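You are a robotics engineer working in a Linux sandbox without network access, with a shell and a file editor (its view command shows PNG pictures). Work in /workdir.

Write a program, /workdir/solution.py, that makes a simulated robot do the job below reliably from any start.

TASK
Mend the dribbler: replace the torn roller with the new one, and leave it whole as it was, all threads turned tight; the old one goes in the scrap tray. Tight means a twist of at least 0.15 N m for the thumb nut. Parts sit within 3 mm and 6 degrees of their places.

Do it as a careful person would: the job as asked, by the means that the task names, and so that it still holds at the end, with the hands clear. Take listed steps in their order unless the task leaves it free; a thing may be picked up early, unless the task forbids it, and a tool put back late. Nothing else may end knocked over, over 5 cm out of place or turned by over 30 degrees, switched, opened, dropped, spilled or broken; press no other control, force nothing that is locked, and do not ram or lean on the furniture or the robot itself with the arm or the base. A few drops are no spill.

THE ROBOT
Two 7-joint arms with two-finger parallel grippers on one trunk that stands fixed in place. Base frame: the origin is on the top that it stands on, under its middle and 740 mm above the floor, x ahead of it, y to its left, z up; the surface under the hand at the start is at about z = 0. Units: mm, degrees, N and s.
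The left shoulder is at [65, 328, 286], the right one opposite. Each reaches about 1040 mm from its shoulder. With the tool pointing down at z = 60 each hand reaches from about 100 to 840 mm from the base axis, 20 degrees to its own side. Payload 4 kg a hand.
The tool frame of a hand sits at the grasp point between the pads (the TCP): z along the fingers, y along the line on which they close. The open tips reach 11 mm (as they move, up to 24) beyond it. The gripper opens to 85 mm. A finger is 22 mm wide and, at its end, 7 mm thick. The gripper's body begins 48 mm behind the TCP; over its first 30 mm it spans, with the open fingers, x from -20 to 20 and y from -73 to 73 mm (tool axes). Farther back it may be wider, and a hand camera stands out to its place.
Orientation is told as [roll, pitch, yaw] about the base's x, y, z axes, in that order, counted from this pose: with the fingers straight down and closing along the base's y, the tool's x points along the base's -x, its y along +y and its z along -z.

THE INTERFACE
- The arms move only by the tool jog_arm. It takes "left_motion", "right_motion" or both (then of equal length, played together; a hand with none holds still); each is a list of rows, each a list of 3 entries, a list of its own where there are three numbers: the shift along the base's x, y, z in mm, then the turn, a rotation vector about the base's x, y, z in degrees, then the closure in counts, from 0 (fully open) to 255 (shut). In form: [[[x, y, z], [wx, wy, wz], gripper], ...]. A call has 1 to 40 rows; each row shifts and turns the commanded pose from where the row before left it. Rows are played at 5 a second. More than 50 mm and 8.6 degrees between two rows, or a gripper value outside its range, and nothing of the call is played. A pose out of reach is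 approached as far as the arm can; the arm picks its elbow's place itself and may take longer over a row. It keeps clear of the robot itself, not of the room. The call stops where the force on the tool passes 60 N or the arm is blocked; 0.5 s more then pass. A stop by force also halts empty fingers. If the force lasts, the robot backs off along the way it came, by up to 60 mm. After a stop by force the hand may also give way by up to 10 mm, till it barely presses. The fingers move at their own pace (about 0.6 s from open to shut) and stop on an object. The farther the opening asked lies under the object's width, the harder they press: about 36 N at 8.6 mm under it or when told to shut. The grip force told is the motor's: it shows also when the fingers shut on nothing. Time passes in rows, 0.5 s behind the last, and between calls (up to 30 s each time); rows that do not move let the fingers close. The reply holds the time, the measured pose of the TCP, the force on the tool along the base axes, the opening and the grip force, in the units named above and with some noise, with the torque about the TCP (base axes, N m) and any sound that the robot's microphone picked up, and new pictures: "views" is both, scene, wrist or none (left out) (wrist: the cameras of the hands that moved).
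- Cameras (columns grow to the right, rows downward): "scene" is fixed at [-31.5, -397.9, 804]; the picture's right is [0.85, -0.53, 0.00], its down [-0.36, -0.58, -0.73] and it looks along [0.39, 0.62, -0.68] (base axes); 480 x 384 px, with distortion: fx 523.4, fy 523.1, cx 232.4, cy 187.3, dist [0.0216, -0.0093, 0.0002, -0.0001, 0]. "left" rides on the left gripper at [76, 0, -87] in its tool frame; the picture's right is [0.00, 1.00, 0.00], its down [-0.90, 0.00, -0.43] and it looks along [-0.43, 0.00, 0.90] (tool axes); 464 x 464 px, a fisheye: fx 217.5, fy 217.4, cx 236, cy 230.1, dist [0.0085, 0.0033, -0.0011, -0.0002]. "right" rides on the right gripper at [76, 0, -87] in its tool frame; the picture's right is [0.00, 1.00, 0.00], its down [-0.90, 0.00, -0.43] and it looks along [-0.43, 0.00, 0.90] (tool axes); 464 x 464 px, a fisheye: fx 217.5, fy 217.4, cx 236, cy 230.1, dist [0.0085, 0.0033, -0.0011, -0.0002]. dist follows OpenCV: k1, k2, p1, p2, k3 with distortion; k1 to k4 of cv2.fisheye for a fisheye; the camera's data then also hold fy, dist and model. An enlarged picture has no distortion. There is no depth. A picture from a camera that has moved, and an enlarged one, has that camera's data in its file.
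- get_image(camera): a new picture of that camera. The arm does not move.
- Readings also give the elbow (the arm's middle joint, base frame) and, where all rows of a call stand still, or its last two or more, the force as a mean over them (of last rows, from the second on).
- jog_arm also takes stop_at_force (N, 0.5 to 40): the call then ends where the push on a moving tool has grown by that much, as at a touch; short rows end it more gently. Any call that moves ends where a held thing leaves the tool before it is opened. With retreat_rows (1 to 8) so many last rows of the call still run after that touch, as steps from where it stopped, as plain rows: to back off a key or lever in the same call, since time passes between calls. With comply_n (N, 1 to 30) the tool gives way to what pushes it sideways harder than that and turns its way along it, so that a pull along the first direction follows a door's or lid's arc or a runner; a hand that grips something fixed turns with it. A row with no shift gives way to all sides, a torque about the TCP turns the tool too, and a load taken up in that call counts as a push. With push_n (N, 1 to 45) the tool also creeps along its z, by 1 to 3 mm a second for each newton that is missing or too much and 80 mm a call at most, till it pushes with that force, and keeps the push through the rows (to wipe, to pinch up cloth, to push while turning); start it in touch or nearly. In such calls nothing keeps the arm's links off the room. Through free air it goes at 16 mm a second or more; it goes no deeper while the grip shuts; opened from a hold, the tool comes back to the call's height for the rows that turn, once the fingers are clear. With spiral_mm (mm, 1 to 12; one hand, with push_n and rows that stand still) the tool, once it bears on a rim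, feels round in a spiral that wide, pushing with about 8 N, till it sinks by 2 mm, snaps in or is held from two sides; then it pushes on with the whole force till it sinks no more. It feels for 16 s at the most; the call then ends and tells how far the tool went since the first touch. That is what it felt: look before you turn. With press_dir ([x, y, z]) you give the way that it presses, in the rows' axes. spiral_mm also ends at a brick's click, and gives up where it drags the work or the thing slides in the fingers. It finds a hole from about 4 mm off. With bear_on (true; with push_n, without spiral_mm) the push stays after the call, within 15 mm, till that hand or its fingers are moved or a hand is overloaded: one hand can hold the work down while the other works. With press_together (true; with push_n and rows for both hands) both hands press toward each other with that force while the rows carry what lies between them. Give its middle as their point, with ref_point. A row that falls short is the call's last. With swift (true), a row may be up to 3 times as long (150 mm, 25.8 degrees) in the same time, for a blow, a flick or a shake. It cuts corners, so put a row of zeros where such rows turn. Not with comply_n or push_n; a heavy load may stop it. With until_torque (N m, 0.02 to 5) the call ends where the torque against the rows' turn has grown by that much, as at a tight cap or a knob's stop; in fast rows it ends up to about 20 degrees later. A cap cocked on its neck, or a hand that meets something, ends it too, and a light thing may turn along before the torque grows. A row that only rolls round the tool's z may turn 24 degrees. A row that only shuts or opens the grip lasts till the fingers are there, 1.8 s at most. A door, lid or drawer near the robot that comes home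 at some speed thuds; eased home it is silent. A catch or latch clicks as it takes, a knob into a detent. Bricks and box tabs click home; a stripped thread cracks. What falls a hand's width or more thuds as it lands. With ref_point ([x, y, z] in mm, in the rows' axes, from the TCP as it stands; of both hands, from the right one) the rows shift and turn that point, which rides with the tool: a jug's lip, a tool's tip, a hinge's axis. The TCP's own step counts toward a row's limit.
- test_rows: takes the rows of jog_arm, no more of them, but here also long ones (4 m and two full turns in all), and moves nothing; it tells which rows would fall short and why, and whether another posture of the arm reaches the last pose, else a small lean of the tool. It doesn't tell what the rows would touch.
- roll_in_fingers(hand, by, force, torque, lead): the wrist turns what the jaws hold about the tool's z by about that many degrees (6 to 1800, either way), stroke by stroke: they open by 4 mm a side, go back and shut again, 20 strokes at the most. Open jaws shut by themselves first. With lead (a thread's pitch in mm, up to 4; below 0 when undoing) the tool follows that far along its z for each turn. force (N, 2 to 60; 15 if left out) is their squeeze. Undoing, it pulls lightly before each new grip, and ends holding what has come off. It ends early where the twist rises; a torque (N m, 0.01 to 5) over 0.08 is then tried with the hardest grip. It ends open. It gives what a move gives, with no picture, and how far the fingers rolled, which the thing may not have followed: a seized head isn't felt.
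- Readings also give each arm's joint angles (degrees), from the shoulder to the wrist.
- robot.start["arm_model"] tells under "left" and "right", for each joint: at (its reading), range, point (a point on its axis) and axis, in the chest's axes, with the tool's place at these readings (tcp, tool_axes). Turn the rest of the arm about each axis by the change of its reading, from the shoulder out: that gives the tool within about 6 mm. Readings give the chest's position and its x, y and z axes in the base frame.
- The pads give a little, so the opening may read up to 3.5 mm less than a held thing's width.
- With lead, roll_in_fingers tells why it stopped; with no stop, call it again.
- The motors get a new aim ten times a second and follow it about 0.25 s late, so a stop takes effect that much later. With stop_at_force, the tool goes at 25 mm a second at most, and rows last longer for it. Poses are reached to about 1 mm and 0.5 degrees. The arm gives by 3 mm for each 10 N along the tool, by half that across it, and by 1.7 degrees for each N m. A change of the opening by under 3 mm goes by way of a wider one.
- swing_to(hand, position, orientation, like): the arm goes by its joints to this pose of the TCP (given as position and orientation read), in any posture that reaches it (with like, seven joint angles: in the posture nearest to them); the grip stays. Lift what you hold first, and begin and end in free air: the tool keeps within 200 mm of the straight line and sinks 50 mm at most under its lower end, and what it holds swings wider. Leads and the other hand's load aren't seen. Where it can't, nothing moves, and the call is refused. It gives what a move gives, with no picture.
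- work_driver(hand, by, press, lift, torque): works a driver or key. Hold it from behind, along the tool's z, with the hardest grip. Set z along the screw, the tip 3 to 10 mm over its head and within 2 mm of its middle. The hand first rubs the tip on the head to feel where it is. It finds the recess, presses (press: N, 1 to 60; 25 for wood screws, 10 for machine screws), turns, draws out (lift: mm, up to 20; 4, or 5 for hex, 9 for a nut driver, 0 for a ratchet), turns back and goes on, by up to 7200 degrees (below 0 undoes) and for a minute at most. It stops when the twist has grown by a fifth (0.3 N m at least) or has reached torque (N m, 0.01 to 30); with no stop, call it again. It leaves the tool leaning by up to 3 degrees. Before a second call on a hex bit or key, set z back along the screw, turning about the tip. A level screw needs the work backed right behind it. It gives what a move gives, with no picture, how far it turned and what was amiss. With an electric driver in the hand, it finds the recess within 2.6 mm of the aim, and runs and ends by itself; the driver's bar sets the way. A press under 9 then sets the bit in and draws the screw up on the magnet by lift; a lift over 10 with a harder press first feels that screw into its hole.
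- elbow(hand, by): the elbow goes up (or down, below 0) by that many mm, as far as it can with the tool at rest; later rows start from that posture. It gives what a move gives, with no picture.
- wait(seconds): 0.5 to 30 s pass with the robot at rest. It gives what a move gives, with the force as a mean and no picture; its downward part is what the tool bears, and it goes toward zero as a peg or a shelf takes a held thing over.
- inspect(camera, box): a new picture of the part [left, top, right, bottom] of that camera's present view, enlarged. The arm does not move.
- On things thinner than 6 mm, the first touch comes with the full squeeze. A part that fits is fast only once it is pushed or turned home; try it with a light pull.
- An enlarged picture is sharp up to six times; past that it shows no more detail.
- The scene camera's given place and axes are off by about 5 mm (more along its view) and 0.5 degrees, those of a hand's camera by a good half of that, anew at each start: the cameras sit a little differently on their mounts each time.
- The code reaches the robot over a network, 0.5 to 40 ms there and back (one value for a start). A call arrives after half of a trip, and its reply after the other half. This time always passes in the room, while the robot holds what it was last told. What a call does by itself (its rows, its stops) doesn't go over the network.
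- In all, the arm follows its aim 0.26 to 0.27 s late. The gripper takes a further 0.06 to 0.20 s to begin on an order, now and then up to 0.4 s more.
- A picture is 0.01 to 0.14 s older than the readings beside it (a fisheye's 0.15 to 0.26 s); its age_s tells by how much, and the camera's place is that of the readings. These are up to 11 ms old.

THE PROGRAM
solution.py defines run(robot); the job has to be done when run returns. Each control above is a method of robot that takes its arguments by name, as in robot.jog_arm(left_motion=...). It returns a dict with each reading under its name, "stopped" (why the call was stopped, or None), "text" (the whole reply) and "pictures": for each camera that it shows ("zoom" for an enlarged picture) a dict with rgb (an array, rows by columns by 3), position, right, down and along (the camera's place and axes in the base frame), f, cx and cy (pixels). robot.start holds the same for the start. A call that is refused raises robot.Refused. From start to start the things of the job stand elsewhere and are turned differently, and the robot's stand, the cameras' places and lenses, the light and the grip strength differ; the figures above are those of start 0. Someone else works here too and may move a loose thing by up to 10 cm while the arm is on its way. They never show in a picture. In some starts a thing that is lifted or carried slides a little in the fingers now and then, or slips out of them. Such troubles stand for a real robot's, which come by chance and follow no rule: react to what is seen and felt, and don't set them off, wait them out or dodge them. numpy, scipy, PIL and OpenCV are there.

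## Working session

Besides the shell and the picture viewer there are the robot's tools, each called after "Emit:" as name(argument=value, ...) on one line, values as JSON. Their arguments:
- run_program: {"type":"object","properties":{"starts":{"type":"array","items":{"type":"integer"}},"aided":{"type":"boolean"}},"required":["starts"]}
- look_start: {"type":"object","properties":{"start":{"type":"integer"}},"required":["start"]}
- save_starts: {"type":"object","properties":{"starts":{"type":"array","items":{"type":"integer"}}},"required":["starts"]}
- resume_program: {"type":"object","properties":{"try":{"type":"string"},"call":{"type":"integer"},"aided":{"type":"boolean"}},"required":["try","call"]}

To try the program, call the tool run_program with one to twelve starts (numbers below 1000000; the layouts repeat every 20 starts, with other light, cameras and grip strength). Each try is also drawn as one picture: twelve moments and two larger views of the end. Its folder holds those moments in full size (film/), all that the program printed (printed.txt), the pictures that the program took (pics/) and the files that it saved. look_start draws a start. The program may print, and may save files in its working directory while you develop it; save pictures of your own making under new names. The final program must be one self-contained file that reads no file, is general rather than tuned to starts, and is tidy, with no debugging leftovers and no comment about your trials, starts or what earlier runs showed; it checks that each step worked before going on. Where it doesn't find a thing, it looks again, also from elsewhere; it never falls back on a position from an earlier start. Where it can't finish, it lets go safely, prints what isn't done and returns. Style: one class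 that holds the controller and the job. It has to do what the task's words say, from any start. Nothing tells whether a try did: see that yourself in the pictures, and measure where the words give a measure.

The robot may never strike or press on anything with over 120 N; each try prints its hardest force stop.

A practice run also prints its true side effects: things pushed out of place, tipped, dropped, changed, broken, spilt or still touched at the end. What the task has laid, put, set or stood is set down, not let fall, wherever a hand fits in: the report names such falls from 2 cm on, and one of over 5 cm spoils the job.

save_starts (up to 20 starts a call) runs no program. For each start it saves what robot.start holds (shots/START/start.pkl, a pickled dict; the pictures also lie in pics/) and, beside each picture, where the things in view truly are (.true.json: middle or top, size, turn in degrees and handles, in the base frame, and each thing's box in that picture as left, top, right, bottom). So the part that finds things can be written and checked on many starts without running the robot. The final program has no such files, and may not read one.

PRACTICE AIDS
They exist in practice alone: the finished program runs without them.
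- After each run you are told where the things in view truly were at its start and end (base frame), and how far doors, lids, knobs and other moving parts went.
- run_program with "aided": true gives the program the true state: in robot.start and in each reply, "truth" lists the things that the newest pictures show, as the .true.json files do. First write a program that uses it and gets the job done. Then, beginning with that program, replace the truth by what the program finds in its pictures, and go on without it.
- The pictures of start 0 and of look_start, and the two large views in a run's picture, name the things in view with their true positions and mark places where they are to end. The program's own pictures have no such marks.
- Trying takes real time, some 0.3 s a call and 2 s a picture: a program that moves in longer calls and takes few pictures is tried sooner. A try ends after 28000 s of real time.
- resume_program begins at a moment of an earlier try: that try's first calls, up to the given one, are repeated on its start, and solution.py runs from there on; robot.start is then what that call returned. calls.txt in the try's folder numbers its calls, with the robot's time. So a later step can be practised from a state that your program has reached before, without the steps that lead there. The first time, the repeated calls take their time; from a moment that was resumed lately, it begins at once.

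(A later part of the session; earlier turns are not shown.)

```bash
cd /workdir && sed -n 420,900p main.py
```

```text
        seen &= (off[..., 1] < -75) | (abs(off[..., 0]) > 115)
    c = chroma(sample(cam.rgb, px), cam.tint)
    bare = seen & (not_table(c) < .5) & (c.light > 3.4)
    labels, _ = ndimage.label(ndimage.binary_opening(seen & (bare | ~pale(c))))
    mostly_table = np.flatnonzero(np.bincount(labels[bare & (labels > 0)], minlength=1) > 1500)
    table = ndimage.binary_fill_holes(np.isin(labels, mostly_table))
    return SimpleNamespace(cam=cam, eye=cam.pose[:3, 3], c=c, seen=seen, table=table, bare=bare & table)


def patches(view, mask, z, lengths, widths):
    """The level poses, x along the length, of the patches of this size, taken to be at height z."""
    found = []
    for border in cv2.findContours((mask & view.table).astype(np.uint8), cv2.RETR_LIST, cv2.CHAIN_APPROX_NONE)[0]:
        spots = view.eye + (GRID[border[:, 0, 1], border[:, 0, 0]] - view.eye) * (1 - z / view.eye[2])
        (x, y), (length, width), yaw = cv2.minAreaRect(spots[:, :2].astype(np.float32))
        if length < width:
            length, width, yaw = width, length, yaw + 90
        outer = cv2.contourArea(border, oriented=True) < 0
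        if outer and lengths[0] < length + CELL < lengths[1] and widths[0] < width + CELL < widths[1]:
            found.append(level(x, y, z, yaw))
    return found


def spot_dribbler(view):
    """The dribbler is a blue bar on a wooden plate with table round it, unlike its printed likeness."""
    for bar in patches(view, blue(view.c) > .6, 55, (88, 125), (36, 62)):
        pose = level(*bar[:2, 3], 0, heading(bar) + 90)
        if not holes_ahead(view.cam, pose @ BRIDGE_SEAT, 15):
            pose = pose @ level(yaw=180)
        plate = footprint(apply(pose, PLATE))
        around = footprint(apply(pose, box(-80, 70, -105, 105, 0, 0))) & ~plate
        if wooden(view.c)[plate].mean() > .2 and view.bare[around].mean() > .3:
            return pose
    return None


def spot_tray(view):
    return next(iter(patches(view, red(view.c) > .5, 25, (140, 190), (82, 128))), None)


def spot_leaflet(view, near):
    """The footprint of the leaning leaflet, from the longest straight border of the table nearby."""
    border = GRID[view.table & ndimage.binary_dilation(view.seen & ~view.table)][:, :2] - near[:2, 3]
    close = border[norm(border, axis=1) < 300]
    votes = np.array([np.histogram(close @ level(yaw=yaw)[:2, 0], np.arange(40, 305, 5))[0] for yaw in range(360)])
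    yaw, depth = np.unravel_index(votes.argmax(), votes.shape)
    if votes.max() < 35:
        return None
    pose = level(*near[:2, 3], 0, yaw) @ level(42.5 + 5 * depth)
    local = apply(inv(pose), np.column_stack([border + near[:2, 3], np.zeros(len(border))]))
    along = np.sort(local[abs(local[:, 0]) < 6, 1])
    run = max(np.split(along, np.flatnonzero(np.diff(along) > 110) + 1), key=len)
    return SimpleNamespace(pose=pose, span=(run[0] - 6, run[-1] + 6))


# ---------------------------------------------------------------- the loose parts

def part(name, outlines, bounds, **measures):
    """width: between the pads; opening: to take it; hold: the TCP's height over its origin;
    room: the bare table that it needs round it."""
    return SimpleNamespace(name=name, outlines=outlines, bounds=bounds, **measures)


ROLLER = dict(bounds=box(-53, 53, -9, 9, -9, 9), width=18, opening=32, hold=17, room=78)
NEW_ROLLER = part('new roller', rubber_outlines(gleaming_orange, orange), **ROLLER)
TORN_ROLLER = part('torn roller', rubber_outlines(grey, grey), **ROLLER)
NUT = part('thumb nut', [NUT_OUTLINE, BORE_OUTLINE], box(-12, 12, -12, 12, 0, 14),
           width=24, opening=36, hold=27.5, room=55)
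BRIDGE = part('bridge', [BRIDGE_OUTLINE], box(-23, 23, -54, 54, 0, 25),
              width=30, opening=46, hold=35, room=88)
ROLLER_REVERSED = level(sum(RUBBER), 0, 0, 180)     # the same rubber with the gear at its other end
NUT_REVERSED = level(z=18) @ pitched(180)           # the same knurl with the boss on its other side
NUT_ON_RIM = level(z=12) @ pitched(90) @ level(z=-9)


def sightings(view, item):
    """Where the view shows something like this part, if it lay on the table."""
    c = view.c
    if item is NEW_ROLLER:
        return [p @ level(-np.mean(RUBBER)) for p in patches(view, orange(c) > .5, 9, (48, 95), (9, 30))]
    if item is TORN_ROLLER:
        body = ndimage.binary_opening(grey(c) > .5, iterations=2)
        return [p @ level(-np.mean(RUBBER)) for p in patches(view, body, 9, (52, 105), (11, 28))]
    if item is BRIDGE:
        return [p @ level(z=-9, yaw=90) for p in patches(view, blue(c) > .6, 9, (88, 145), (36, 72))]
    masks = (~view.bare, ndimage.binary_closing(brass(c) > .5), ndimage.binary_closing(gleaming_brass(c) > .5))
    return [p @ level(z=-9) for mask in masks for p in patches(view, mask, 9, (19, 42), (11, 38))]


def guesses_from(eye, item, sighting):
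    """The poses that a part may have, the likeliest first, if it was sighted so from this eye."""
    sight = eye - sighting[:3, 3]
    poses = [level(*sight * rise / sight[2]) @ sighting for rise in (0, 14, 30, 46, 60)]
    if item is NUT:
        poses += [pose @ level(yaw=yaw) @ NUT_ON_RIM for pose in poses[:2] for yaw in range(0, 180, 30)]
    return poses


def fit_part(cams, item, guess):
    """The pose of a part that lies near the guess in all these pictures, and how well it fits."""
    spread = [8, 8, 6, .5, .5, 15] if item is NUT else [8, 8, 6, 5, 5, 8]
    pose, quality = best_fit(cams, guess, item.outlines, spread)
    if item is NUT:
        fits = [fit_pose(cams, pose @ way_up, item.outlines, spread) for way_up in (np.eye(4), NUT_REVERSED)]
        pose, quality = max(fits, key=lambda found: found[1])
    if item is BRIDGE and not holes_ahead(cams[-1], pose, 12):
        pose = pose @ level(yaw=180)
    if item in (NEW_ROLLER, TORN_ROLLER):
        if sum(gear_ahead(cam, pose) for cam in cams) < 0:
            pose = pose @ ROLLER_REVERSED
        pose, quality = fit_pose(cams, pose, item.outlines[:2], spread, reaches=(20, 12, 6, 3))
        pose = unrolled(pose, UP)
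    return pose, quality


def grasps(item, pose):
    """The tool poses in which a part that lies so can be taken, each with a cost.

    A nut that has toppled is taken with the hand leaning back, so that leaning forward rights it.
    """
    if item is BRIDGE:
        return [(0, pose @ level(z=item.hold, yaw=yaw) @ DOWN) for yaw in (0, 180)]
    if item is not NUT:
        return [(abs(shift) / 5 + 2 * (abs(shift) > 9) + abs(lean) / 6 + rise,
                 pose @ frame((shift, 0, 0), turn([lean, 0, 0])) @ level(z=item.hold + rise, yaw=yaw) @ DOWN)
                for shift in (0, 7, -7, 15, -15, 23, -23) for lean in (0, 8, -8, 16, -16, 26, -26)
                for rise in (0, 2.5) for yaw in (0, 180)]
    middle, (x, y, z) = apply(pose, [0, 0, 9]), pose[:3, 2]
    yaws = range(0, 360, 30) if abs(z) > .9 else [np.degrees(np.arctan2(-y, -x))]
    leans = [(0, 0)] if z > .9 else [(0, LEANS[0]), (8, LEANS[0] / 2), (16, 0)]
    inset = level(-6, 0, -21.5) if z < -.9 else level(z=9 - item.hold)
    return [(cost, level(*middle, yaw) @ pitched(lean) @ DOWN @ inset) for yaw in yaws for cost, lean in leans]


def crowding(heights):
    """A function that tells how near a set of points comes to what stands on the table."""
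    widened = [cv2.dilate(heights.astype(np.float32), cv2.getStructuringElement(cv2.MORPH_ELLIPSE, (size, size)))
               for size in (7, 5, 3, 1)]

    def cost(points):
        where = cells(points)
        hits = np.array([np.sum(points[:, 2] < wide[where] + .8) for wide in widened])
        return (hits > 0) @ [1, 2, 6, 10] + hits[-1] / 5
    return cost


def required(found, name):
    if found is None:
        raise LookupError(f'the {name} is not to be seen')
    return found


class DribblerMender:
    """Moves the arms and does the job.

    A LookupError means that a part is not where it should be, and the step is tried again;
    a RuntimeError ends the job.
    """

    def __init__(self, robot):
        self.robot = robot
        self.reply = robot.start
        self.hand = self.worker = self.helper = None
        self.aim = self.opening = None          # what the moving hand was last told
        self.mounts, self.aside = {}, {}        # for each hand, its camera's pose on it and where it waits
        self.load = self.held = None            # the part in the hand, and its pose in the tool frame
        self.dribbler = self.tray = self.leaflet = self.view = None
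        self.clutter = np.full(GRID.shape[:2], 32.)
        self.covered = True                     # whether the bridge is on
        self.studs = [SimpleNamespace(seat=None, has_nut=True) for _ in NUT_SEATS]
        self.bad_places, self.false_leads = [], []

    # ------------------------------------------------------------ readings and motion

    def reading(self, name):
        return self.reply[f'{self.hand}_{name}']

    def tool(self):
        axes = Rotation.from_euler('xyz', self.reading('orientation'), degrees=True).as_matrix()
        return frame(self.reading('position'), axes) @ DOWN

    def use(self, hand):
        """Makes this hand the one that moves and looks."""
        self.hand, self.opening = hand, WIDE
        self.aim = self.tool()
        self.mounts.setdefault(hand, inv(self.aim) @ given_pose(self.robot.start['pictures'][hand]))

    def shoulder(self, hand=None):
        joint = self.robot.start['arm_model'][hand or self.hand]['point'][1]
        return level(*(np.array(self.robot.start['chest position']) + joint))

    def bearing(self, pose):
        x, y = pose[:2, 3] - self.shoulder()[:2, 3]
        return np.degrees(np.arctan2(y, x))

    def posture(self, goal):
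        """The wrist's distance from the shoulder, its bend and its roll at the goal, with the elbow at its highest."""
        line = apply(goal, [0, 0, -WRIST]) - self.shoulder()[:3, 3]
        span = norm(line)
        drop = np.arccos(np.clip((span ** 2 + FOREARM ** 2 - UPPER_ARM ** 2) / (2 * span * FOREARM), -1, 1))
        slope = max(np.arcsin(line[2] / span) - drop, -1.5)
        outward = np.r_[line[:2] / norm(line[:2]), 0]
        x, y, z = (outward * np.cos(slope) + UP * np.sin(slope)) @ goal[:3, :3]
        bend = np.arctan2((outward * np.sin(slope) - UP * np.cos(slope)) @ goal[:3, 2], z)
        return SimpleNamespace(span=span, bend=np.degrees(bend), roll=np.degrees(np.arctan2(y, x)))

    def last_joint(self):
        """The last joint's angle, counted anticlockwise from above for either arm."""
        arm = self.robot.start['arm_model'][self.hand]
        return -np.sign(np.dot(arm['axis'][6], arm['tool_axes'][2])) * self.reading('joint angles')[6]

    def wrist(self, goal=None):
        """The last joint's angle, now or at the goal, if the elbow were at its highest.

        It is zero where the tool's x axis points away from the shoulder.
        """
        joint = self.last_joint()
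        now = joint + wrap(self.posture(self.aim).roll - joint)
        if goal is None:
            return now
        then = self.posture(goal).roll
        return then + 360 * np.sign(now) if abs(then) > 172 and then * now < 0 else then

    def upright(self, place, wrist):
        """The tool pointing down at this place, with the last joint at this angle."""
        return level(*place, self.bearing(frame(place)) + wrist - 180) @ DOWN

    def stretch(self, goal):
        """A cost that grows as the goal takes the arm too far out or in, or the wrist too straight or bent."""
        arm = self.posture(goal)
        return (max(arm.span - 705, 255 - arm.span, 0) + max(arm.bend - 105, 15 - arm.bend, 0)) / 5

    def strain(self, goal):
        """The stretch, and a cost that grows as the goal takes the last joint far, or towards its stops."""
        wrist = self.wrist(goal)
        return self.stretch(goal) + max(abs(wrist) - 140, 0) / 20 + abs(wrist - self.wrist()) / 250

    def row(self, shift=STILL, spin=STILL):
        counts = int(np.clip(round((WIDE - self.opening) * 3), 0, 255))
        return [[float(v) for v in shift], [float(v) for v in spin], counts]

    def way_to(self, goal, step=35., spin=0.):
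        """Poses straight from the aim to the goal, turning about the vertical the way that is nearest to `spin`."""
        yaw = [np.degrees(np.arctan2(-pose[0, 1], pose[1, 1])) for pose in (self.aim, goal)]
        lean = [turn_vector((level(yaw=-y) @ pose @ DOWN)[:3, :3]) for y, pose in zip(yaw, (self.aim, goal))]
        spin += wrap(yaw[1] - yaw[0] - spin)
        shift = goal[:3, 3] - self.aim[:3, 3]
        count = int(max(1, np.ceil(norm(shift) / step), np.ceil(np.hypot(spin, norm(lean[1] - lean[0])) / 8)))
        return [level(*self.aim[:3, 3] + shift * t, yaw[0] + spin * t)
                @ frame(axes=turn(lean[0] + (lean[1] - lean[0]) * t)) @ DOWN for t in np.linspace(0, 1, count + 1)]

    def roomy_way_to(self, goal, step):
        """The same, turning the way that the wrist has room for."""
        return self.way_to(goal, step, self.wrist(goal) - self.wrist() + wrap(self.bearing(goal) - self.bearing(self.aim)))

    def rows_along(self, way):
        return [self.row(b[:3, 3] - a[:3, 3], turn_vector(b[:3, :3] @ a[:3, :3].T)) for a, b in zip(way, way[1:])]

    def rolling(self, angle):
        count = int(np.ceil(abs(angle) / 20.01))
        return [self.row(spin=UP * angle / count) for _ in range(count)]

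    def play(self, rows, **options):
        """Plays the rows and keeps track of the commanded pose. Tells whether they were stopped."""
        for first in range(0, len(rows), 40):
            batch = rows[first:first + 40]
            self.reply = self.robot.jog_arm(**{f'{self.hand}_motion': batch}, **options)
            for shift, spin, _ in batch:
                self.aim = nudged(self.aim, np.r_[shift, spin])
            if self.reply['stopped'] or 'push_n' in options:
                self.aim = self.tool()
                break
        if self.load and self.reading('gripper_width') < self.load.width - 6:
            lost, self.load = self.load, None
            raise LookupError(f'the {lost.name} slipped out of the fingers')
        return bool(self.reply['stopped'])

    def settle(self, tolerance=8.):
        """Draws the aim a little towards the pose that is read in free air; tells whether the two agree."""
        tool = self.tool()
        miss = np.r_[tool[:3, 3] - self.aim[:3, 3], turn_vector(tool[:3, :3] @ self.aim[:3, :3].T)]
        there = norm(miss[:3]) < tolerance and norm(miss[3:]) < tolerance / 2
        self.aim = nudged(self.aim, miss * .2) if there else tool
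        return there

    def follow(self, way):
        """Moves through free air along these poses, and makes up for what it falls short by."""
        goal = way[-1]
        for tolerance in (4, 4, 8):
            if self.play(self.rows_along(way) + [self.row()]) and 'left the tool' not in self.reply['stopped']:
                break
            if self.settle(tolerance) and norm(self.aim[:3, 3] - goal[:3, 3]) < tolerance:
                return
            way = self.way_to(goal, 20)
        raise LookupError(f'the hand did not get to {goal[:3, 3].round()}')

    def move(self, goal, step=35.):
        self.follow(self.way_to(goal, step))

    def feel_to(self, goal, step=1.5, force=3.):
        """Moves gently towards the goal. Tells whether something was touched on the way."""
        return self.play(self.rows_along(self.way_to(goal, step)), stop_at_force=force)

    def set_fingers(self, opening):
        self.opening = opening
        if opening > SHUT:
            self.load = None
        self.play([self.row()])

    def grips_width(self, item):
        return -5 < self.reading('gripper_width') - item.width < 2.5

    def glide(self, goal, step=45.):
        """Moves through free air, turning the way that the wrist has room for, and keeps the elbow up."""
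        self.follow(self.roomy_way_to(goal, step))
        if not self.load and abs(self.wrist() - self.last_joint()) > 25:
            self.reply = self.robot.elbow(hand=self.hand, by=300)

    def safe_height(self, start, end):
        """How high the tool must be on a straight way between two poses to pass over all that stands there."""
        way = end[:2, 3] - start[:2, 3]
        share = np.clip((GRID[..., :2] - start[:2, 3]) @ way / max(way @ way, 1e-6), 0, 1)
        distance = norm(GRID[..., :2] - start[:2, 3] - share[..., None] * way, axis=-1)
        heights = self.heights()
        return max(heights[distance < 75].max() + 48, heights[distance < 110].max() - 40)

    def travel(self, goal, opening=None, step=45.):
        """Goes to the goal over whatever stands between. The goal is raised if it is lower than is safe."""
        safe = self.safe_height(self.aim, goal)
        if self.aim[2, 3] < safe - 4:
            self.move(level(z=safe - self.aim[2, 3]) @ self.aim, 25)
        self.opening = opening or self.opening
        self.glide(level(z=max(safe - goal[2, 3], 0)) @ goal, step)

    def carry(self, goal):
        """Takes the load to over the goal, all the way as low as is safe, so that it has not far to fall."""
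        way = self.roomy_way_to(goal, 18)
        heights = ndimage.maximum_filter(np.maximum(self.heights(), 26), 7) + 10
        body = np.vstack([hand_points(self.load.width), apply(self.held, solid(self.load.bounds))])
        swept = np.array([apply(level(z=-pose[2, 3]) @ pose, body) for pose in way])
        lowest = ndimage.maximum_filter1d((heights[cells(swept)] - swept[..., 2]).max(1), 3)
        lowest[0] = max(lowest[0], self.aim[2, 3])
        steps = np.arange(len(way))
        profile = (lowest - 22 * abs(steps - steps[:, None])).max(1)
        way = [level(z=z - pose[2, 3]) @ pose for z, pose in zip(profile, way)]
        self.follow(self.way_to(way[0], 15) + way)

    def stand_aside(self):
        high = level(z=400 - self.aim[2, 3]) @ self.aim
        if not self.stretch(high):
            self.move(high)
        self.travel(self.upright(self.aside[self.hand][:3, 3], np.clip(self.wrist(), -140, 140)), step=25)

    def change_to(self, hand):
        if hand != self.hand:
            self.stand_aside()
            self.use(hand)

    # ------------------------------------------------------------ looking

    def camera(self, picture):
        tint = table_tint(self.robot.start['pictures'][self.hand])
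        return camera(picture, self.tool() @ self.mounts[self.hand], tint)

    def look(self):
        return self.camera(self.robot.get_image(camera=self.hand)['pictures'][self.hand])

    def look_close(self, points):
        """An enlarged picture of these points, taken with the arm at rest, with the fingers masked."""
        self.play([self.row()] * 2)
        whole = self.camera(self.robot.start['pictures'][self.hand])
        px = project(whole, points)
        half = np.clip(np.ptp(px, axis=0).max() / 2 + 14, 45, 150)
        middle = np.clip((px.min(0) + px.max(0)) / 2, half, whole.rgb.shape[0] - half)
        area = [int(v) for v in (*(middle - half), *(middle + half))]
        cam = self.camera(self.robot.inspect(camera=self.hand, box=area)['pictures']['zoom'])
        cam.hidden = np.zeros(cam.rgb.shape[:2], np.uint8)
        for side in (-1, 1):
            finger = finger_points(self.reading('gripper_width') - 1, side, 45)
            fill_hull(cam.hidden, project(cam, apply(self.tool(), finger)))
        return cam

    def note(self, view):
        """Notes what the view shows to stand on the table."""
        self.view = view
        clutter = np.where(view.bare, 0., np.where(wooden(view.c), 12., 32.))
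        clutter[shadow(view, apply(self.dribbler, np.vstack([PLATE, box(-25, 25, -58, 58, 0, 72)])))] = 0
        self.clutter[view.seen] = ndimage.median_filter(clutter, 3)[view.seen]
        return view

    def survey(self, x=40, y=-50, yaw=0):
        """Looks at the table from high over a place in the dribbler's frame."""
        stand = self.dribbler @ level(x, y, 330, yaw) @ DOWN
        self.travel(self.upright(stand[:3, 3], np.clip(self.wrist(stand), -160, 160)), None if self.load else WIDE)
        view = self.note(from_above(self.look(), laden=bool(self.load)))
        if not self.load and (yaw == 0 or self.leaflet is None):
            self.leaflet = spot_leaflet(view, self.dribbler) or self.leaflet
        return view

    def search(self, spot):
        """Surveys the table from one place after another till spot(view) gives something."""
        for stand in ((40, -50, 0), (40, -190, 0), (-30, -50, 180), (-50, 60, 0), (0, -120, -90)):
            found = spot(self.survey(*stand))
            if found is not None:
                return found
        return None

    def look_round(self, spot):
        """Looks four ways from where the hand is, till spot(view) gives something."""
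        for wrist in np.copysign(1, self.wrist()) * np.array([135, 45, -45, -135]):
            self.glide(self.upright(self.aim[:3, 3], wrist))
            found = spot(from_above(self.look()))
            if found is not None:
                return found
        return None

    def inland(self):
        """How far each cell lies inside what is known to be table; beyond that there may be walls."""
        known = [GRID[self.clutter == 0]] + [apply(self.shoulder(hand), ring(130, 0)) for hand in self.mounts]
        if self.leaflet:
            known.append(apply(self.leaflet.pose, box(0, LEAFLET_DEPTH - 40, *self.leaflet.span, 0, 0)))
        return ndimage.distance_transform_edt(footprint(np.vstack(known))) * CELL

    def heights(self):
        """How high things stand on each cell of the table."""
        heights = self.clutter.copy()
        for block in BODY + COVER * self.covered:
            covered = footprint(apply(self.dribbler, block))
            heights[covered] = np.maximum(heights[covered], block[:, 2].max())
        if self.leaflet:
            x, y, _ = np.moveaxis(apply(inv(self.leaflet.pose), GRID), -1, 0)
            under = (x > -3) & (x < LEAFLET_DEPTH) & (y > self.leaflet.span[0]) & (y < self.leaflet.span[1])
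            heights[under] = np.minimum((x[under] + 3) * LEAFLET_SLOPE, 268)
        return heights

    def spot_part(self, view, item, near):
        """Where the view shows such a part, if it lay on the table; of several, the one nearest to `near`."""
        found = sightings(view, item)
        for stud in self.studs:
            if item is NUT and stud.has_nut:
                taken = shadow(view, apply(stud.seat, NUT.bounds))
                found = [pose for pose in found if not taken[cells(pose[:3, 3])]]
        doubts = [sum(gap(pose, lead) < 25 for lead in self.false_leads) for pose in found]
        ranked = [(gap(pose, near) + 200 * doubt, pose) for pose, doubt in zip(found, doubts) if doubt < 3]
        return min(ranked, key=lambda entry: entry[0])[1] if ranked else None

    def find(self, item, near):
        """Roughly where a loose part lies. If it is not round the dribbler, both hands look farther afield."""
        def spot(view):
            return self.spot_part(self.note(view), item, near)

        rough = self.search(spot)
        for hand in (self.worker, self.helper):
            if rough is None:
                self.change_to(hand)
                self.stand_aside()
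                rough = self.look_round(spot)
        self.change_to(self.worker)
        return required(rough, item.name)

    def look_down_on(self, item, rough):
        """Spots a part again from as nearly over it as the hand can safely get."""
        reach = away(self.shoulder())
        score = np.where((self.inland() > 150) & (reach > 270) & (reach < 560), -away(rough), -np.inf)
        self.travel(self.upright(peak(score) + 300 * UP, 0), WIDE)
        return required(self.spot_part(self.note(from_above(self.look())), item, rough), item.name)

    def locate(self, item, guesses, over):
        """Looks at a part from two sides, ending at the tool pose `over`, and gives its exact pose."""
        beside = min((over @ level(y=side) for side in (55, -55)),
                     key=lambda pose: max(self.safe_height(pose, pose), 120) + gap(pose, self.dribbler) / 10)
        cams, fits = [], []
        for pose in (beside, over):
            self.travel(pose, item.opening)
            if self.aim[2, 3] > pose[2, 3] + 20:
                self.travel(pose)
            cams.append(self.look_close(np.vstack([apply(guess, item.bounds) for guess in guesses])))
        for guess in guesses:
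            fits.append(fit_part(cams, item, guess))
            if fits[-1][1] > .85:
                break
```

```bash
cd /workdir && sed -n 900,1400p main.py
```

```text
                break
        pose, quality = max(fits, key=lambda found: found[1])
        if quality < .55:
            raise LookupError(f'the {item.name} is not where it was')
        return pose

    def measure_load(self):
        """Finds anew how the part lies in the fingers, and lays it aside if that cannot be told."""
        tool, item = self.tool(), self.load
        cam = self.look_close(apply(tool @ self.held, item.bounds))
        pose, quality = best_fit([cam], tool @ self.held, item.outlines, [3, .4, 3, .1, 3, .4], tool[:3, :3])
        if quality > .4:
            self.held = inv(tool) @ pose
        if quality <= .4 or not self.lies_square():
            self.park()
            raise LookupError(f'the {item.name} did not lie as it should in the fingers')

    # ------------------------------------------------------------ taking and putting down

    def plan_grasp(self, item, pose, seat):
        """The tool pose and opening that take the part most squarely, with room for the hand."""
        self.clutter[shadow(self.view, apply(pose, item.bounds))] = 0
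        crowded = crowding(np.where(self.inland() > 0, self.heights(), 500))
        plans = []
        for opening in (item.opening, item.opening - 6):
            hand = hand_points(opening)
            for cost, grasp in grasps(item, pose):
                cost += crowded(apply(grasp, hand)) + self.strain(grasp) + (item.opening - opening) / 4
                plans.append((cost + (0 if seat is None else self.strain(seat @ inv(pose) @ grasp)), grasp, opening))
        return min(plans, key=lambda plan: plan[0])[1:]

    def take(self, item, pose, grasp):
        """Comes down round a part from over it, shuts the fingers on it and lifts it."""
        opening = self.opening
        self.feel_to(grasp, 5, 4)
        arrived = norm(self.tool()[:3, 3] - grasp[:3, 3]) < 4
        if arrived:
            self.set_fingers(SHUT)
        if arrived and self.grips_width(item):
            self.load, self.held = item, inv(self.tool()) @ pose
            self.held[1, 3] = 0
            if item in (NEW_ROLLER, TORN_ROLLER):
                self.held = unrolled(self.held, -UP)
            if not self.feel_to(level(z=25) @ self.aim, 5, 15):
                return
        self.set_fingers(opening)
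        self.move(self.aim @ level(z=-30))
        raise LookupError(f'the fingers did not get the {item.name}')

    def pick_up(self, item, rough, seat=None):
        """Locates a part that was spotted and takes it, with a last look just before the hand comes down."""
        self.false_leads.append(rough)
        if gap(rough, frame(self.view.eye)) > 280:
            rough = self.look_down_on(item, rough)
        self.clutter[shadow(self.view, apply(rough, item.bounds * 1.15))] = 0
        grasp, opening = self.plan_grasp(item, rough, seat)
        if not self.inland()[cells(apply(grasp, hand_points(opening)))].all():
            raise LookupError(f'the {item.name} lies too near the edge of the table')
        pose = self.locate(item, guesses_from(self.view.eye, item, rough), level(z=80) @ grasp)
        self.false_leads.pop()
        grasp, opening = self.plan_grasp(item, pose, seat)
        self.travel(grasp @ level(z=-70), opening)
        self.move(grasp @ level(z=-42))
        cam = self.look_close(apply(pose, item.bounds))
        still, quality = fit_pose([cam], pose, item.outlines, [4, 4, .01, .01, .01, 3])
        if quality < .45 or gap(still, pose) > 2.5:
            raise LookupError(f'the {item.name} has moved')
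        self.take(item, pose, grasp)

    def fetch(self, item, near, seat=None):
        """Finds a loose part and picks it up. The other hand brings it back if it has strayed out of reach."""
        rough = self.find(item, near)
        if self.stretch(self.plan_grasp(item, rough, seat)[0]) > 4 or gap(rough, self.aside[self.helper]) < 180:
            self.change_to(self.helper)
            self.pick_up(item, rough)
            self.park()
            raise LookupError(f'the {item.name} had strayed out of reach')
        self.pick_up(item, rough, seat)

    def lies_square(self):
        """Whether the load lies in the fingers so that it can be seated."""
        return self.held[2, 2] < -np.cos(np.radians(8)) and abs(self.held[0, 3]) < 11

    def hold(self, item, seat):
        """Gets a part squarely into the fingers, if need be by laying it down and taking it anew."""
        for _ in range(4):
            if not self.load:
                self.fetch(item, seat, None if item is NUT else seat)
            if self.lies_square():
                return
            self.park()
        raise LookupError(f'the {item.name} cannot be taken squarely')

    def laying_pose(self):
        """The tool pose that lays the load down at the origin, as nearly upright as the hand can lean."""
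        tool = inv(self.held)
        lean = wrap(np.degrees(np.arctan2(tool[2, 0], -tool[2, 2])) - 90) + 90
        tool = frame(axes=turn((np.clip(lean, *LEANS) - lean) * tool[:3, 1])) @ tool
        body = np.vstack([hand_points(self.load.width), apply(self.held, self.load.bounds)])
        return level(0, 0, -apply(tool, body)[:, 2].min(), heading(self.aim) - heading(tool)) @ tool

    def free_place(self):
        """The tool pose that lays the load on bare table near the dribbler, with room for it and for the hand."""
        item, heights = self.load, self.heights()
        clear = ndimage.distance_transform_edt(ndimage.binary_closing(heights == 0)) * CELL
        open_air = ndimage.distance_transform_edt(heights < 80) * CELL
        cost = away(self.aim) / 40 + np.maximum(item.room - clear, 0) / 4 + np.maximum(135 - open_air, 0) / 10
        for pose, distance in ((self.dribbler, 220), (self.shoulder(self.worker), 600)):
            cost += np.maximum(away(pose) - distance, 0) / 15
        keep_off = [(self.shoulder(self.worker), 290), (level(), 190), (self.aside[self.helper], 260)]
        for pose, distance in keep_off + [(place, 60) for place in self.bad_places]:
            cost += np.maximum(distance + 50 - away(pose), 0) / 40 + np.maximum(distance - away(pose), 0) / 4
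        roomy = clear[::5, ::5] > .7 * item.room
        if not roomy.any():
            raise LookupError('there is no free place on the table')
        places = GRID[::5, ::5][roomy]
        crossed = heights[cells(np.linspace(self.aim[:3, 3], places, 24))] > 0
        cost = cost[::5, ::5][roomy] + crossed.mean(0) * away(self.aim)[::5, ::5][roomy] / 20
        flat, crowded, hand = self.laying_pose(), crowding(heights), hand_points(item.opening)
        goals = [(cost[k], level(*places[k], yaw) @ flat) for k in np.argsort(cost)[:80] for yaw in range(0, 360, 45)]
        return min(goals, key=lambda goal: goal[0] + crowded(apply(goal[1], hand)) + 2 * self.strain(goal[1]))[1]

    def lay(self, goal):
        """Lowers the load till it rests, with the tool at about the goal, and lets go."""
        item = self.load
        self.move(level(z=18) @ goal, 20)
        if not self.feel_to(level(z=-10) @ goal, 2.5) or self.aim[2, 3] > goal[2, 3] + 15:
            raise LookupError(f'the {item.name} did not come to rest where it should')
        self.clutter[footprint(apply(self.aim @ self.held, item.bounds))] = 32
        self.set_fingers(item.opening)
        self.move(self.aim @ level(z=-45), 15)

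    def look_past_load(self, points):
        """An enlarged picture of these points, with the load masked too."""
        cam = self.look_close(points)
        fill_hull(cam.hidden, project(cam, apply(self.tool() @ self.held, self.load.bounds * 1.1)))
        return cam

    def park(self):
        """Lays the load on the bare table."""
        item = self.load
        for _ in range(5):
            goal = self.free_place()
            try:
                self.carry(goal)
                ground = np.vstack([ring(share * item.room, 0) for share in (.3, .5)]) + goal[:3, 3] * [1, 1, 0]
                cam = self.look_past_load(ground)
                shown = ground[visible(cam, project(cam, ground)[None])[0]]
                if len(shown) == 0 or not_table(colours(cam, shown)).mean() < .25:
                    return self.lay(goal)
            except LookupError:
                if not self.load:
                    raise
            self.bad_places.append(goal)
        raise RuntimeError(f'the {item.name} cannot be put down')

    def clear_away(self, item):
        """Lays a loose part on the table, unless it has already come to lie clear of the dribbler."""
        if not self.load:
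            rough = self.find(item, self.dribbler)
            if not footprint(apply(self.dribbler, box(-90, 80, -115, 115, 0, 0)))[cells(rough[:3, 3])]:
                return
            self.pick_up(item, rough)
        self.park()

    def persist(self, step, *arguments):
        """Does a step, and begins it anew if a part turns out not to be where it should."""
        for _ in range(10):
            try:
                if not self.load:
                    self.change_to(self.worker)
                return step(*arguments)
            except LookupError as trouble:
                print(f'Trying again: {trouble}.')
        raise RuntimeError('the step failed every time')

    # ------------------------------------------------------------ getting ready

    def get_ready(self):
        views = []
        for hand in ('left', 'right'):
            self.use(hand)
            views.append(from_above(self.look()))
        seen = [pose for pose in map(spot_dribbler, views) if pose is not None]
        self.dribbler = seen[-1] if seen else self.seek_dribbler()
        for view in views:
            self.note(view)
        self.aside = {hand: self.waiting_place(hand) for hand in self.mounts}
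        right_reaches = gap(self.dribbler, self.shoulder('right')) < 620
        self.worker, self.helper = ('right', 'left') if right_reaches else ('left', 'right')
        self.use(self.helper)

    def seek_dribbler(self):
        """Looks all round with each hand, from higher up."""
        for hand in ('right', 'left'):
            self.use(hand)
            self.move(level(z=400 - self.aim[2, 3]) @ self.aim)
            pose = self.look_round(spot_dribbler)
            if pose is not None:
                return pose
        raise RuntimeError('the dribbler is not to be seen')

    def waiting_place(self, hand):
        """A place for a hand that is high and away from the work, but well over the table."""
        reach = away(self.shoulder(hand))
        score = np.minimum(self.inland(), 160) * 2 + np.minimum(away(self.dribbler), 360) - reach / 10
        return frame(peak(np.where((reach > 215) & (reach < 450) & (GRID[..., 0] >= 230), score, -np.inf)) + 400 * UP)

    def calibrate(self):
        """Finds the dribbler's exact pose and the camera's on the hand from views all round."""
        self.dribbler = required(self.search(spot_dribbler), 'dribbler')
        cams, sense = [], 1 if self.wrist() > 0 else -1
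        for wrist, x, y, z in ((135, 40, -50, 175), (135, 30, 45, 125), (45, 30, -45, 150),
                               (-45, 30, 45, 130), (-45, 40, -50, 175), (-135, 30, 45, 150)):
            self.travel(self.upright(self.dribbler[:3, 3], sense * wrist) @ DOWN @ level(x, y, z) @ DOWN)
            cams.append(self.look_close(apply(self.dribbler, np.vstack([PLATE, *STUDS]))))

        def scene(x):
            pose, slip = self.dribbler @ level(x[0], x[1], 0, x[2]), nudged(np.eye(4), x[3:])
            moved = [SimpleNamespace(**{**vars(cam), 'pose': cam.pose @ slip}) for cam in cams]
            return [(cam, *item) for cam in moved
                    for item in ((pose, PLATE_OUTLINE), (pose @ BRIDGE_SEAT, BRIDGE_OUTLINE))]

        x, quality = fit(scene, [8, 8, 5, 3, 3, 3, .5, .5, .5])
        if quality < .5:
            raise LookupError('the dribbler does not look as it should')
        self.dribbler = self.dribbler @ level(x[0], x[1], 0, x[2])
        self.mounts[self.hand] = self.mounts[self.hand] @ nudged(np.eye(4), x[3:])
        for stud, seat in zip(self.studs, NUT_SEATS):
            stud.seat = self.dribbler @ seat

    # ------------------------------------------------------------ the thumb nuts

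    def straddle(self, stud, rise):
        """Puts the open fingers round a nut that is this high over its seat, with the wrist in the middle."""
        self.travel(self.upright(stud.seat[:3, 3] + 65 * UP, 0), NUT_OPENING)
        if self.feel_to(self.upright(stud.seat[:3, 3] + (rise + NUT.hold + 7) * UP, 0), 5, 4):
            self.move(level(z=30) @ self.aim)
            raise LookupError('something is in the way of the fingers at a thumb nut')

    def regrip(self, stud, rise, wrist):
        """Lets go of a nut on its stud, rolls the wrist to this angle and takes the nut again."""
        self.opening = NUT_OPENING
        over = self.upright(stud.seat[:3, 3] + (rise + NUT.hold + 7) * UP, self.wrist())
        rows = [self.row()] * 2 + self.rows_along(self.way_to(over)) + self.rolling(wrist - self.wrist())
        if self.play(rows + [self.row(-7 * UP)]) or not self.settle():
            raise LookupError('the fingers met something at a thumb nut')
        self.set_fingers(SHUT)
        stud.has_nut = self.grips_width(NUT)
        if not stud.has_nut:
            self.set_fingers(NUT_OPENING)
            raise LookupError('the thumb nut is not on its stud')

    def comes_off(self):
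        """Pulls lightly at the nut in the fingers, and tells whether it follows."""
        before = self.tool()[2, 3]
        self.play([self.row(5 * UP)] + [self.row()] * 3)
        follows = self.tool()[2, 3] - before > 3 and self.reading('mean force')[2] > -3
        self.play([self.row(-5 * UP)])
        return follows

    def unscrew(self, stud):
        """Ends with the nut off its thread, in the fingers."""
        self.straddle(stud, 0)
        for stroke in range(24):
            rise = min(stroke * STROKE_RISE, THREAD_RISE)
            self.regrip(stud, rise, -SWING)
            self.play(self.rolling(2 * SWING) + [self.row(STROKE_RISE * UP)])
            if rise > THREAD_RISE - 1.5 and self.comes_off() and self.grips_width(NUT):
                self.load, self.held, stud.has_nut = NUT, DOWN @ level(z=-NUT.hold), False
                return
        raise RuntimeError('a thumb nut does not come off')

    def take_nut_off(self, stud):
        if stud.has_nut:
            self.survey()
            self.unscrew(stud)
        self.clear_away(NUT)

    def put_nut_on(self, stud):
        """Lowers a nut over the stud, down to where the thread begins."""
        self.hold(NUT, stud.seat)
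        self.measure_load()
        start = stud.seat[:3, 3] + THREAD_RISE * UP
        axes = self.upright(start, np.clip(self.wrist(), -SWING, SWING))[:3, :3]
        goal = frame(start - axes @ self.held[:3, 3], axes)
        self.carry(goal)
        self.move(level(z=14) @ goal, 15)
        self.feel_to(level(z=-4) @ goal)
        if self.aim[2, 3] > goal[2, 3] + 4.5:
            self.play([self.row()] * 5, push_n=8, spiral_mm=4)
        if not -3.5 < self.aim[2, 3] - goal[2, 3] < 4.5:
            self.park()
            raise LookupError('the thumb nut did not go over the stud')
        self.set_fingers(NUT_OPENING)
        stud.has_nut = True

    def start_thread(self, stud):
        """Turns a nut that lies on its stud till it holds against a pull."""
        self.straddle(stud, THREAD_RISE)
        for _ in range(5):
            self.regrip(stud, THREAD_RISE, SWING)
            self.play([self.row(-2 * UP)] + self.rolling(-2 * SWING), until_torque=.15)
            if not self.comes_off():
                return
        self.set_fingers(NUT_OPENING)
        stud.has_nut = False
        raise LookupError('the thread does not take the thumb nut')

    def bears_twist(self, stud):
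        """Turns the nut on in small steps, and tells whether it stands firm against the full twist."""
        self.regrip(stud, 0, 40)
        twists = [0.]
        for _ in range(26):
            self.play(self.rolling(-3) + [self.row()])
            twists.append(self.reading('moment')[2])
            if np.mean(twists[-2:]) > TIGHT:
                return True
        return np.convolve(twists, np.ones(3) / 3).max() > .19

    def nut_is_down(self, stud):
        """Lets go of a nut and feels for its top with the shut fingers."""
        top = frame(apply(stud.seat, [0, 0, NUT.bounds[:, 2].max() + TIP]), self.aim[:3, :3])
        self.set_fingers(NUT_OPENING)
        self.move(level(z=10) @ top, 15)
        self.set_fingers(SHUT)
        touched = self.feel_to(level(z=-4) @ top)
        rise = self.aim[2, 3] - top[2, 3]
        self.move(level(z=25) @ top, 15)
        return touched and rise < 2

    def screw_on(self, stud):
        if not stud.has_nut:
            self.put_nut_on(stud)
        self.start_thread(stud)
        for stroke in range(1, 20):
            self.regrip(stud, max(THREAD_RISE - stroke * STROKE_RISE, 0), SWING)
            rows = [self.row(-STROKE_RISE * UP)] + self.rolling(-2 * SWING)
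            if self.play(rows, until_torque=.15) and self.bears_twist(stud):
                break
        else:
            raise RuntimeError('a thumb nut does not get tight')
        if not self.nut_is_down(stud):
            self.unscrew(stud)
            raise LookupError('the thumb nut jammed on its thread')

    # ------------------------------------------------------------ the bridge and the rollers

    def take_bridge_off(self):
        self.clear_away(BRIDGE)
        self.covered = False

    def find_tray(self):
        self.tray = required(self.search(spot_tray), 'scrap tray')

    def take_torn_roller(self):
        """Takes it from its seat or, if the fingers find nothing there, from wherever it lies."""
        pose = self.dribbler @ ROLLER_SEAT
        grasp = min((pose @ level(z=TORN_ROLLER.hold, yaw=yaw) @ DOWN for yaw in (0, 180)), key=self.strain)
        self.travel(level(z=45) @ grasp, TORN_ROLLER.opening)
        try:
            self.take(TORN_ROLLER, pose, grasp)
        except LookupError:
            self.fetch(TORN_ROLLER, self.dribbler)

    def scrap_torn_roller(self):
        self.find_tray()
        if not self.load:
            self.take_torn_roller()
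        lying = [level(*self.tray[:2, 3], 13, heading(self.tray) + yaw) @ inv(self.held) for yaw in (0, 180)]
        goal = min(lying, key=self.strain)
        self.carry(goal)
        tray = level(z=-self.tray[2, 3]) @ self.tray
        cam = self.look_past_load(apply(tray, TRAY))
        moved, quality = fit_pose([cam], tray, [TRAY_OUTLINE], [10, 10, .01, .01, .01, 8])
        if quality < .4:
            raise LookupError('the scrap tray has moved')
        goal = moved @ inv(tray) @ goal
        self.lay(goal)
        floor = apply(moved, [[x, y, 12] for x in range(-30, 31, 4) for y in range(-36, 37, 2)])
        if red(colours(self.look_close(floor), floor)).mean() > .88:
            raise LookupError('the torn roller is not in the scrap tray')

    def bring_over(self, seat, height):
        """Carries the load to this height over its seat, and gives the tool pose that seats it."""
        self.carry(seat @ inv(self.held))
        self.measure_load()
        goal = seat @ inv(self.held)
        self.move(level(z=height) @ goal, 15)
        return goal

    def check_seated(self, item, seat):
        self.move(level(z=30) @ self.aim, 15)
        error = inv(seat) @ self.locate(item, [seat], level(z=25) @ self.aim)
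        if norm(error[:3, 3]) > 4.5 or norm(turn_vector(error[:3, :3])) > 4:
            raise LookupError(f'the {item.name} does not sit right')

    def seat_new_roller(self):
        seat = self.dribbler @ ROLLER_SEAT
        self.hold(NEW_ROLLER, seat)
        goal = self.bring_over(seat, 15)
        self.feel_to(level(z=-2.5) @ goal)
        for swing in (1.5, 3):
            if self.aim[2, 3] < goal[2, 3] + 3:
                break
            along = seat[:3, 0] * swing / 8
            wiggle = [self.row(along)] * 8 + [self.row(-along)] * 16 + [self.row(along)] * 8
            self.play([self.row()] * 3 + wiggle, push_n=3)
            self.feel_to(level(z=-2.5) @ goal)
        if self.aim[2, 3] > goal[2, 3] + 3:
            self.park()
            raise LookupError('the new roller did not go into its seat')
        self.set_fingers(NEW_ROLLER.opening)
        self.check_seated(NEW_ROLLER, seat)

    def seat_bridge(self):
        seat = self.dribbler @ BRIDGE_SEAT
        self.hold(BRIDGE, seat)
        goal = self.bring_over(seat, 28)
        self.feel_to(level(z=-3) @ goal, 2, 4)
        if self.aim[2, 3] > goal[2, 3] + 3:
            self.play([self.row()] * 5, push_n=8, spiral_mm=4)
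        if self.aim[2, 3] > goal[2, 3] + 3:
            self.park()
            raise LookupError('the bridge did not go over the studs')
        self.set_fingers(BRIDGE.opening)
        self.check_seated(BRIDGE, seat)
        self.covered = True

    # ------------------------------------------------------------ the job

    def let_go(self):
        """Lays down what the hand still holds, and takes the hand clear."""
        try:
            if self.load:
                self.park()
            self.set_fingers(max(self.opening, NUT_OPENING))
            self.move(level(z=np.clip(250 - self.aim[2, 3], 0, 130)) @ self.aim)
        except (LookupError, RuntimeError, self.robot.Refused) as trouble:
            print(f'The hand could not be taken clear: {trouble}.')

    def mend(self):
        steps = [
            ('find the dribbler', self.get_ready),
            ('measure where it stands', self.calibrate),
            ('take the first nut off', self.take_nut_off, self.studs[0]),
            ('take the second nut off', self.take_nut_off, self.studs[1]),
            ('take the bridge off', self.take_bridge_off),
            ('put the torn roller in the scrap tray', self.scrap_torn_roller),
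            ('seat the new roller', self.seat_new_roller),
            ('put the bridge back', self.seat_bridge),
            ('screw the first nut tight', self.screw_on, self.studs[0]),
            ('screw the second nut tight', self.screw_on, self.studs[1]),
        ]
        for done, (_, *step) in enumerate(steps):
            try:
                self.persist(*step)
            except (RuntimeError, self.robot.Refused) as trouble:
                print(f'Stopped: {trouble}. Not done: {"; ".join(name for name, *_ in steps[done:])}.')
                break
        else:
            print('The dribbler is mended.')
        self.let_go()


def run(robot):
    DribblerMender(robot).mend()
```

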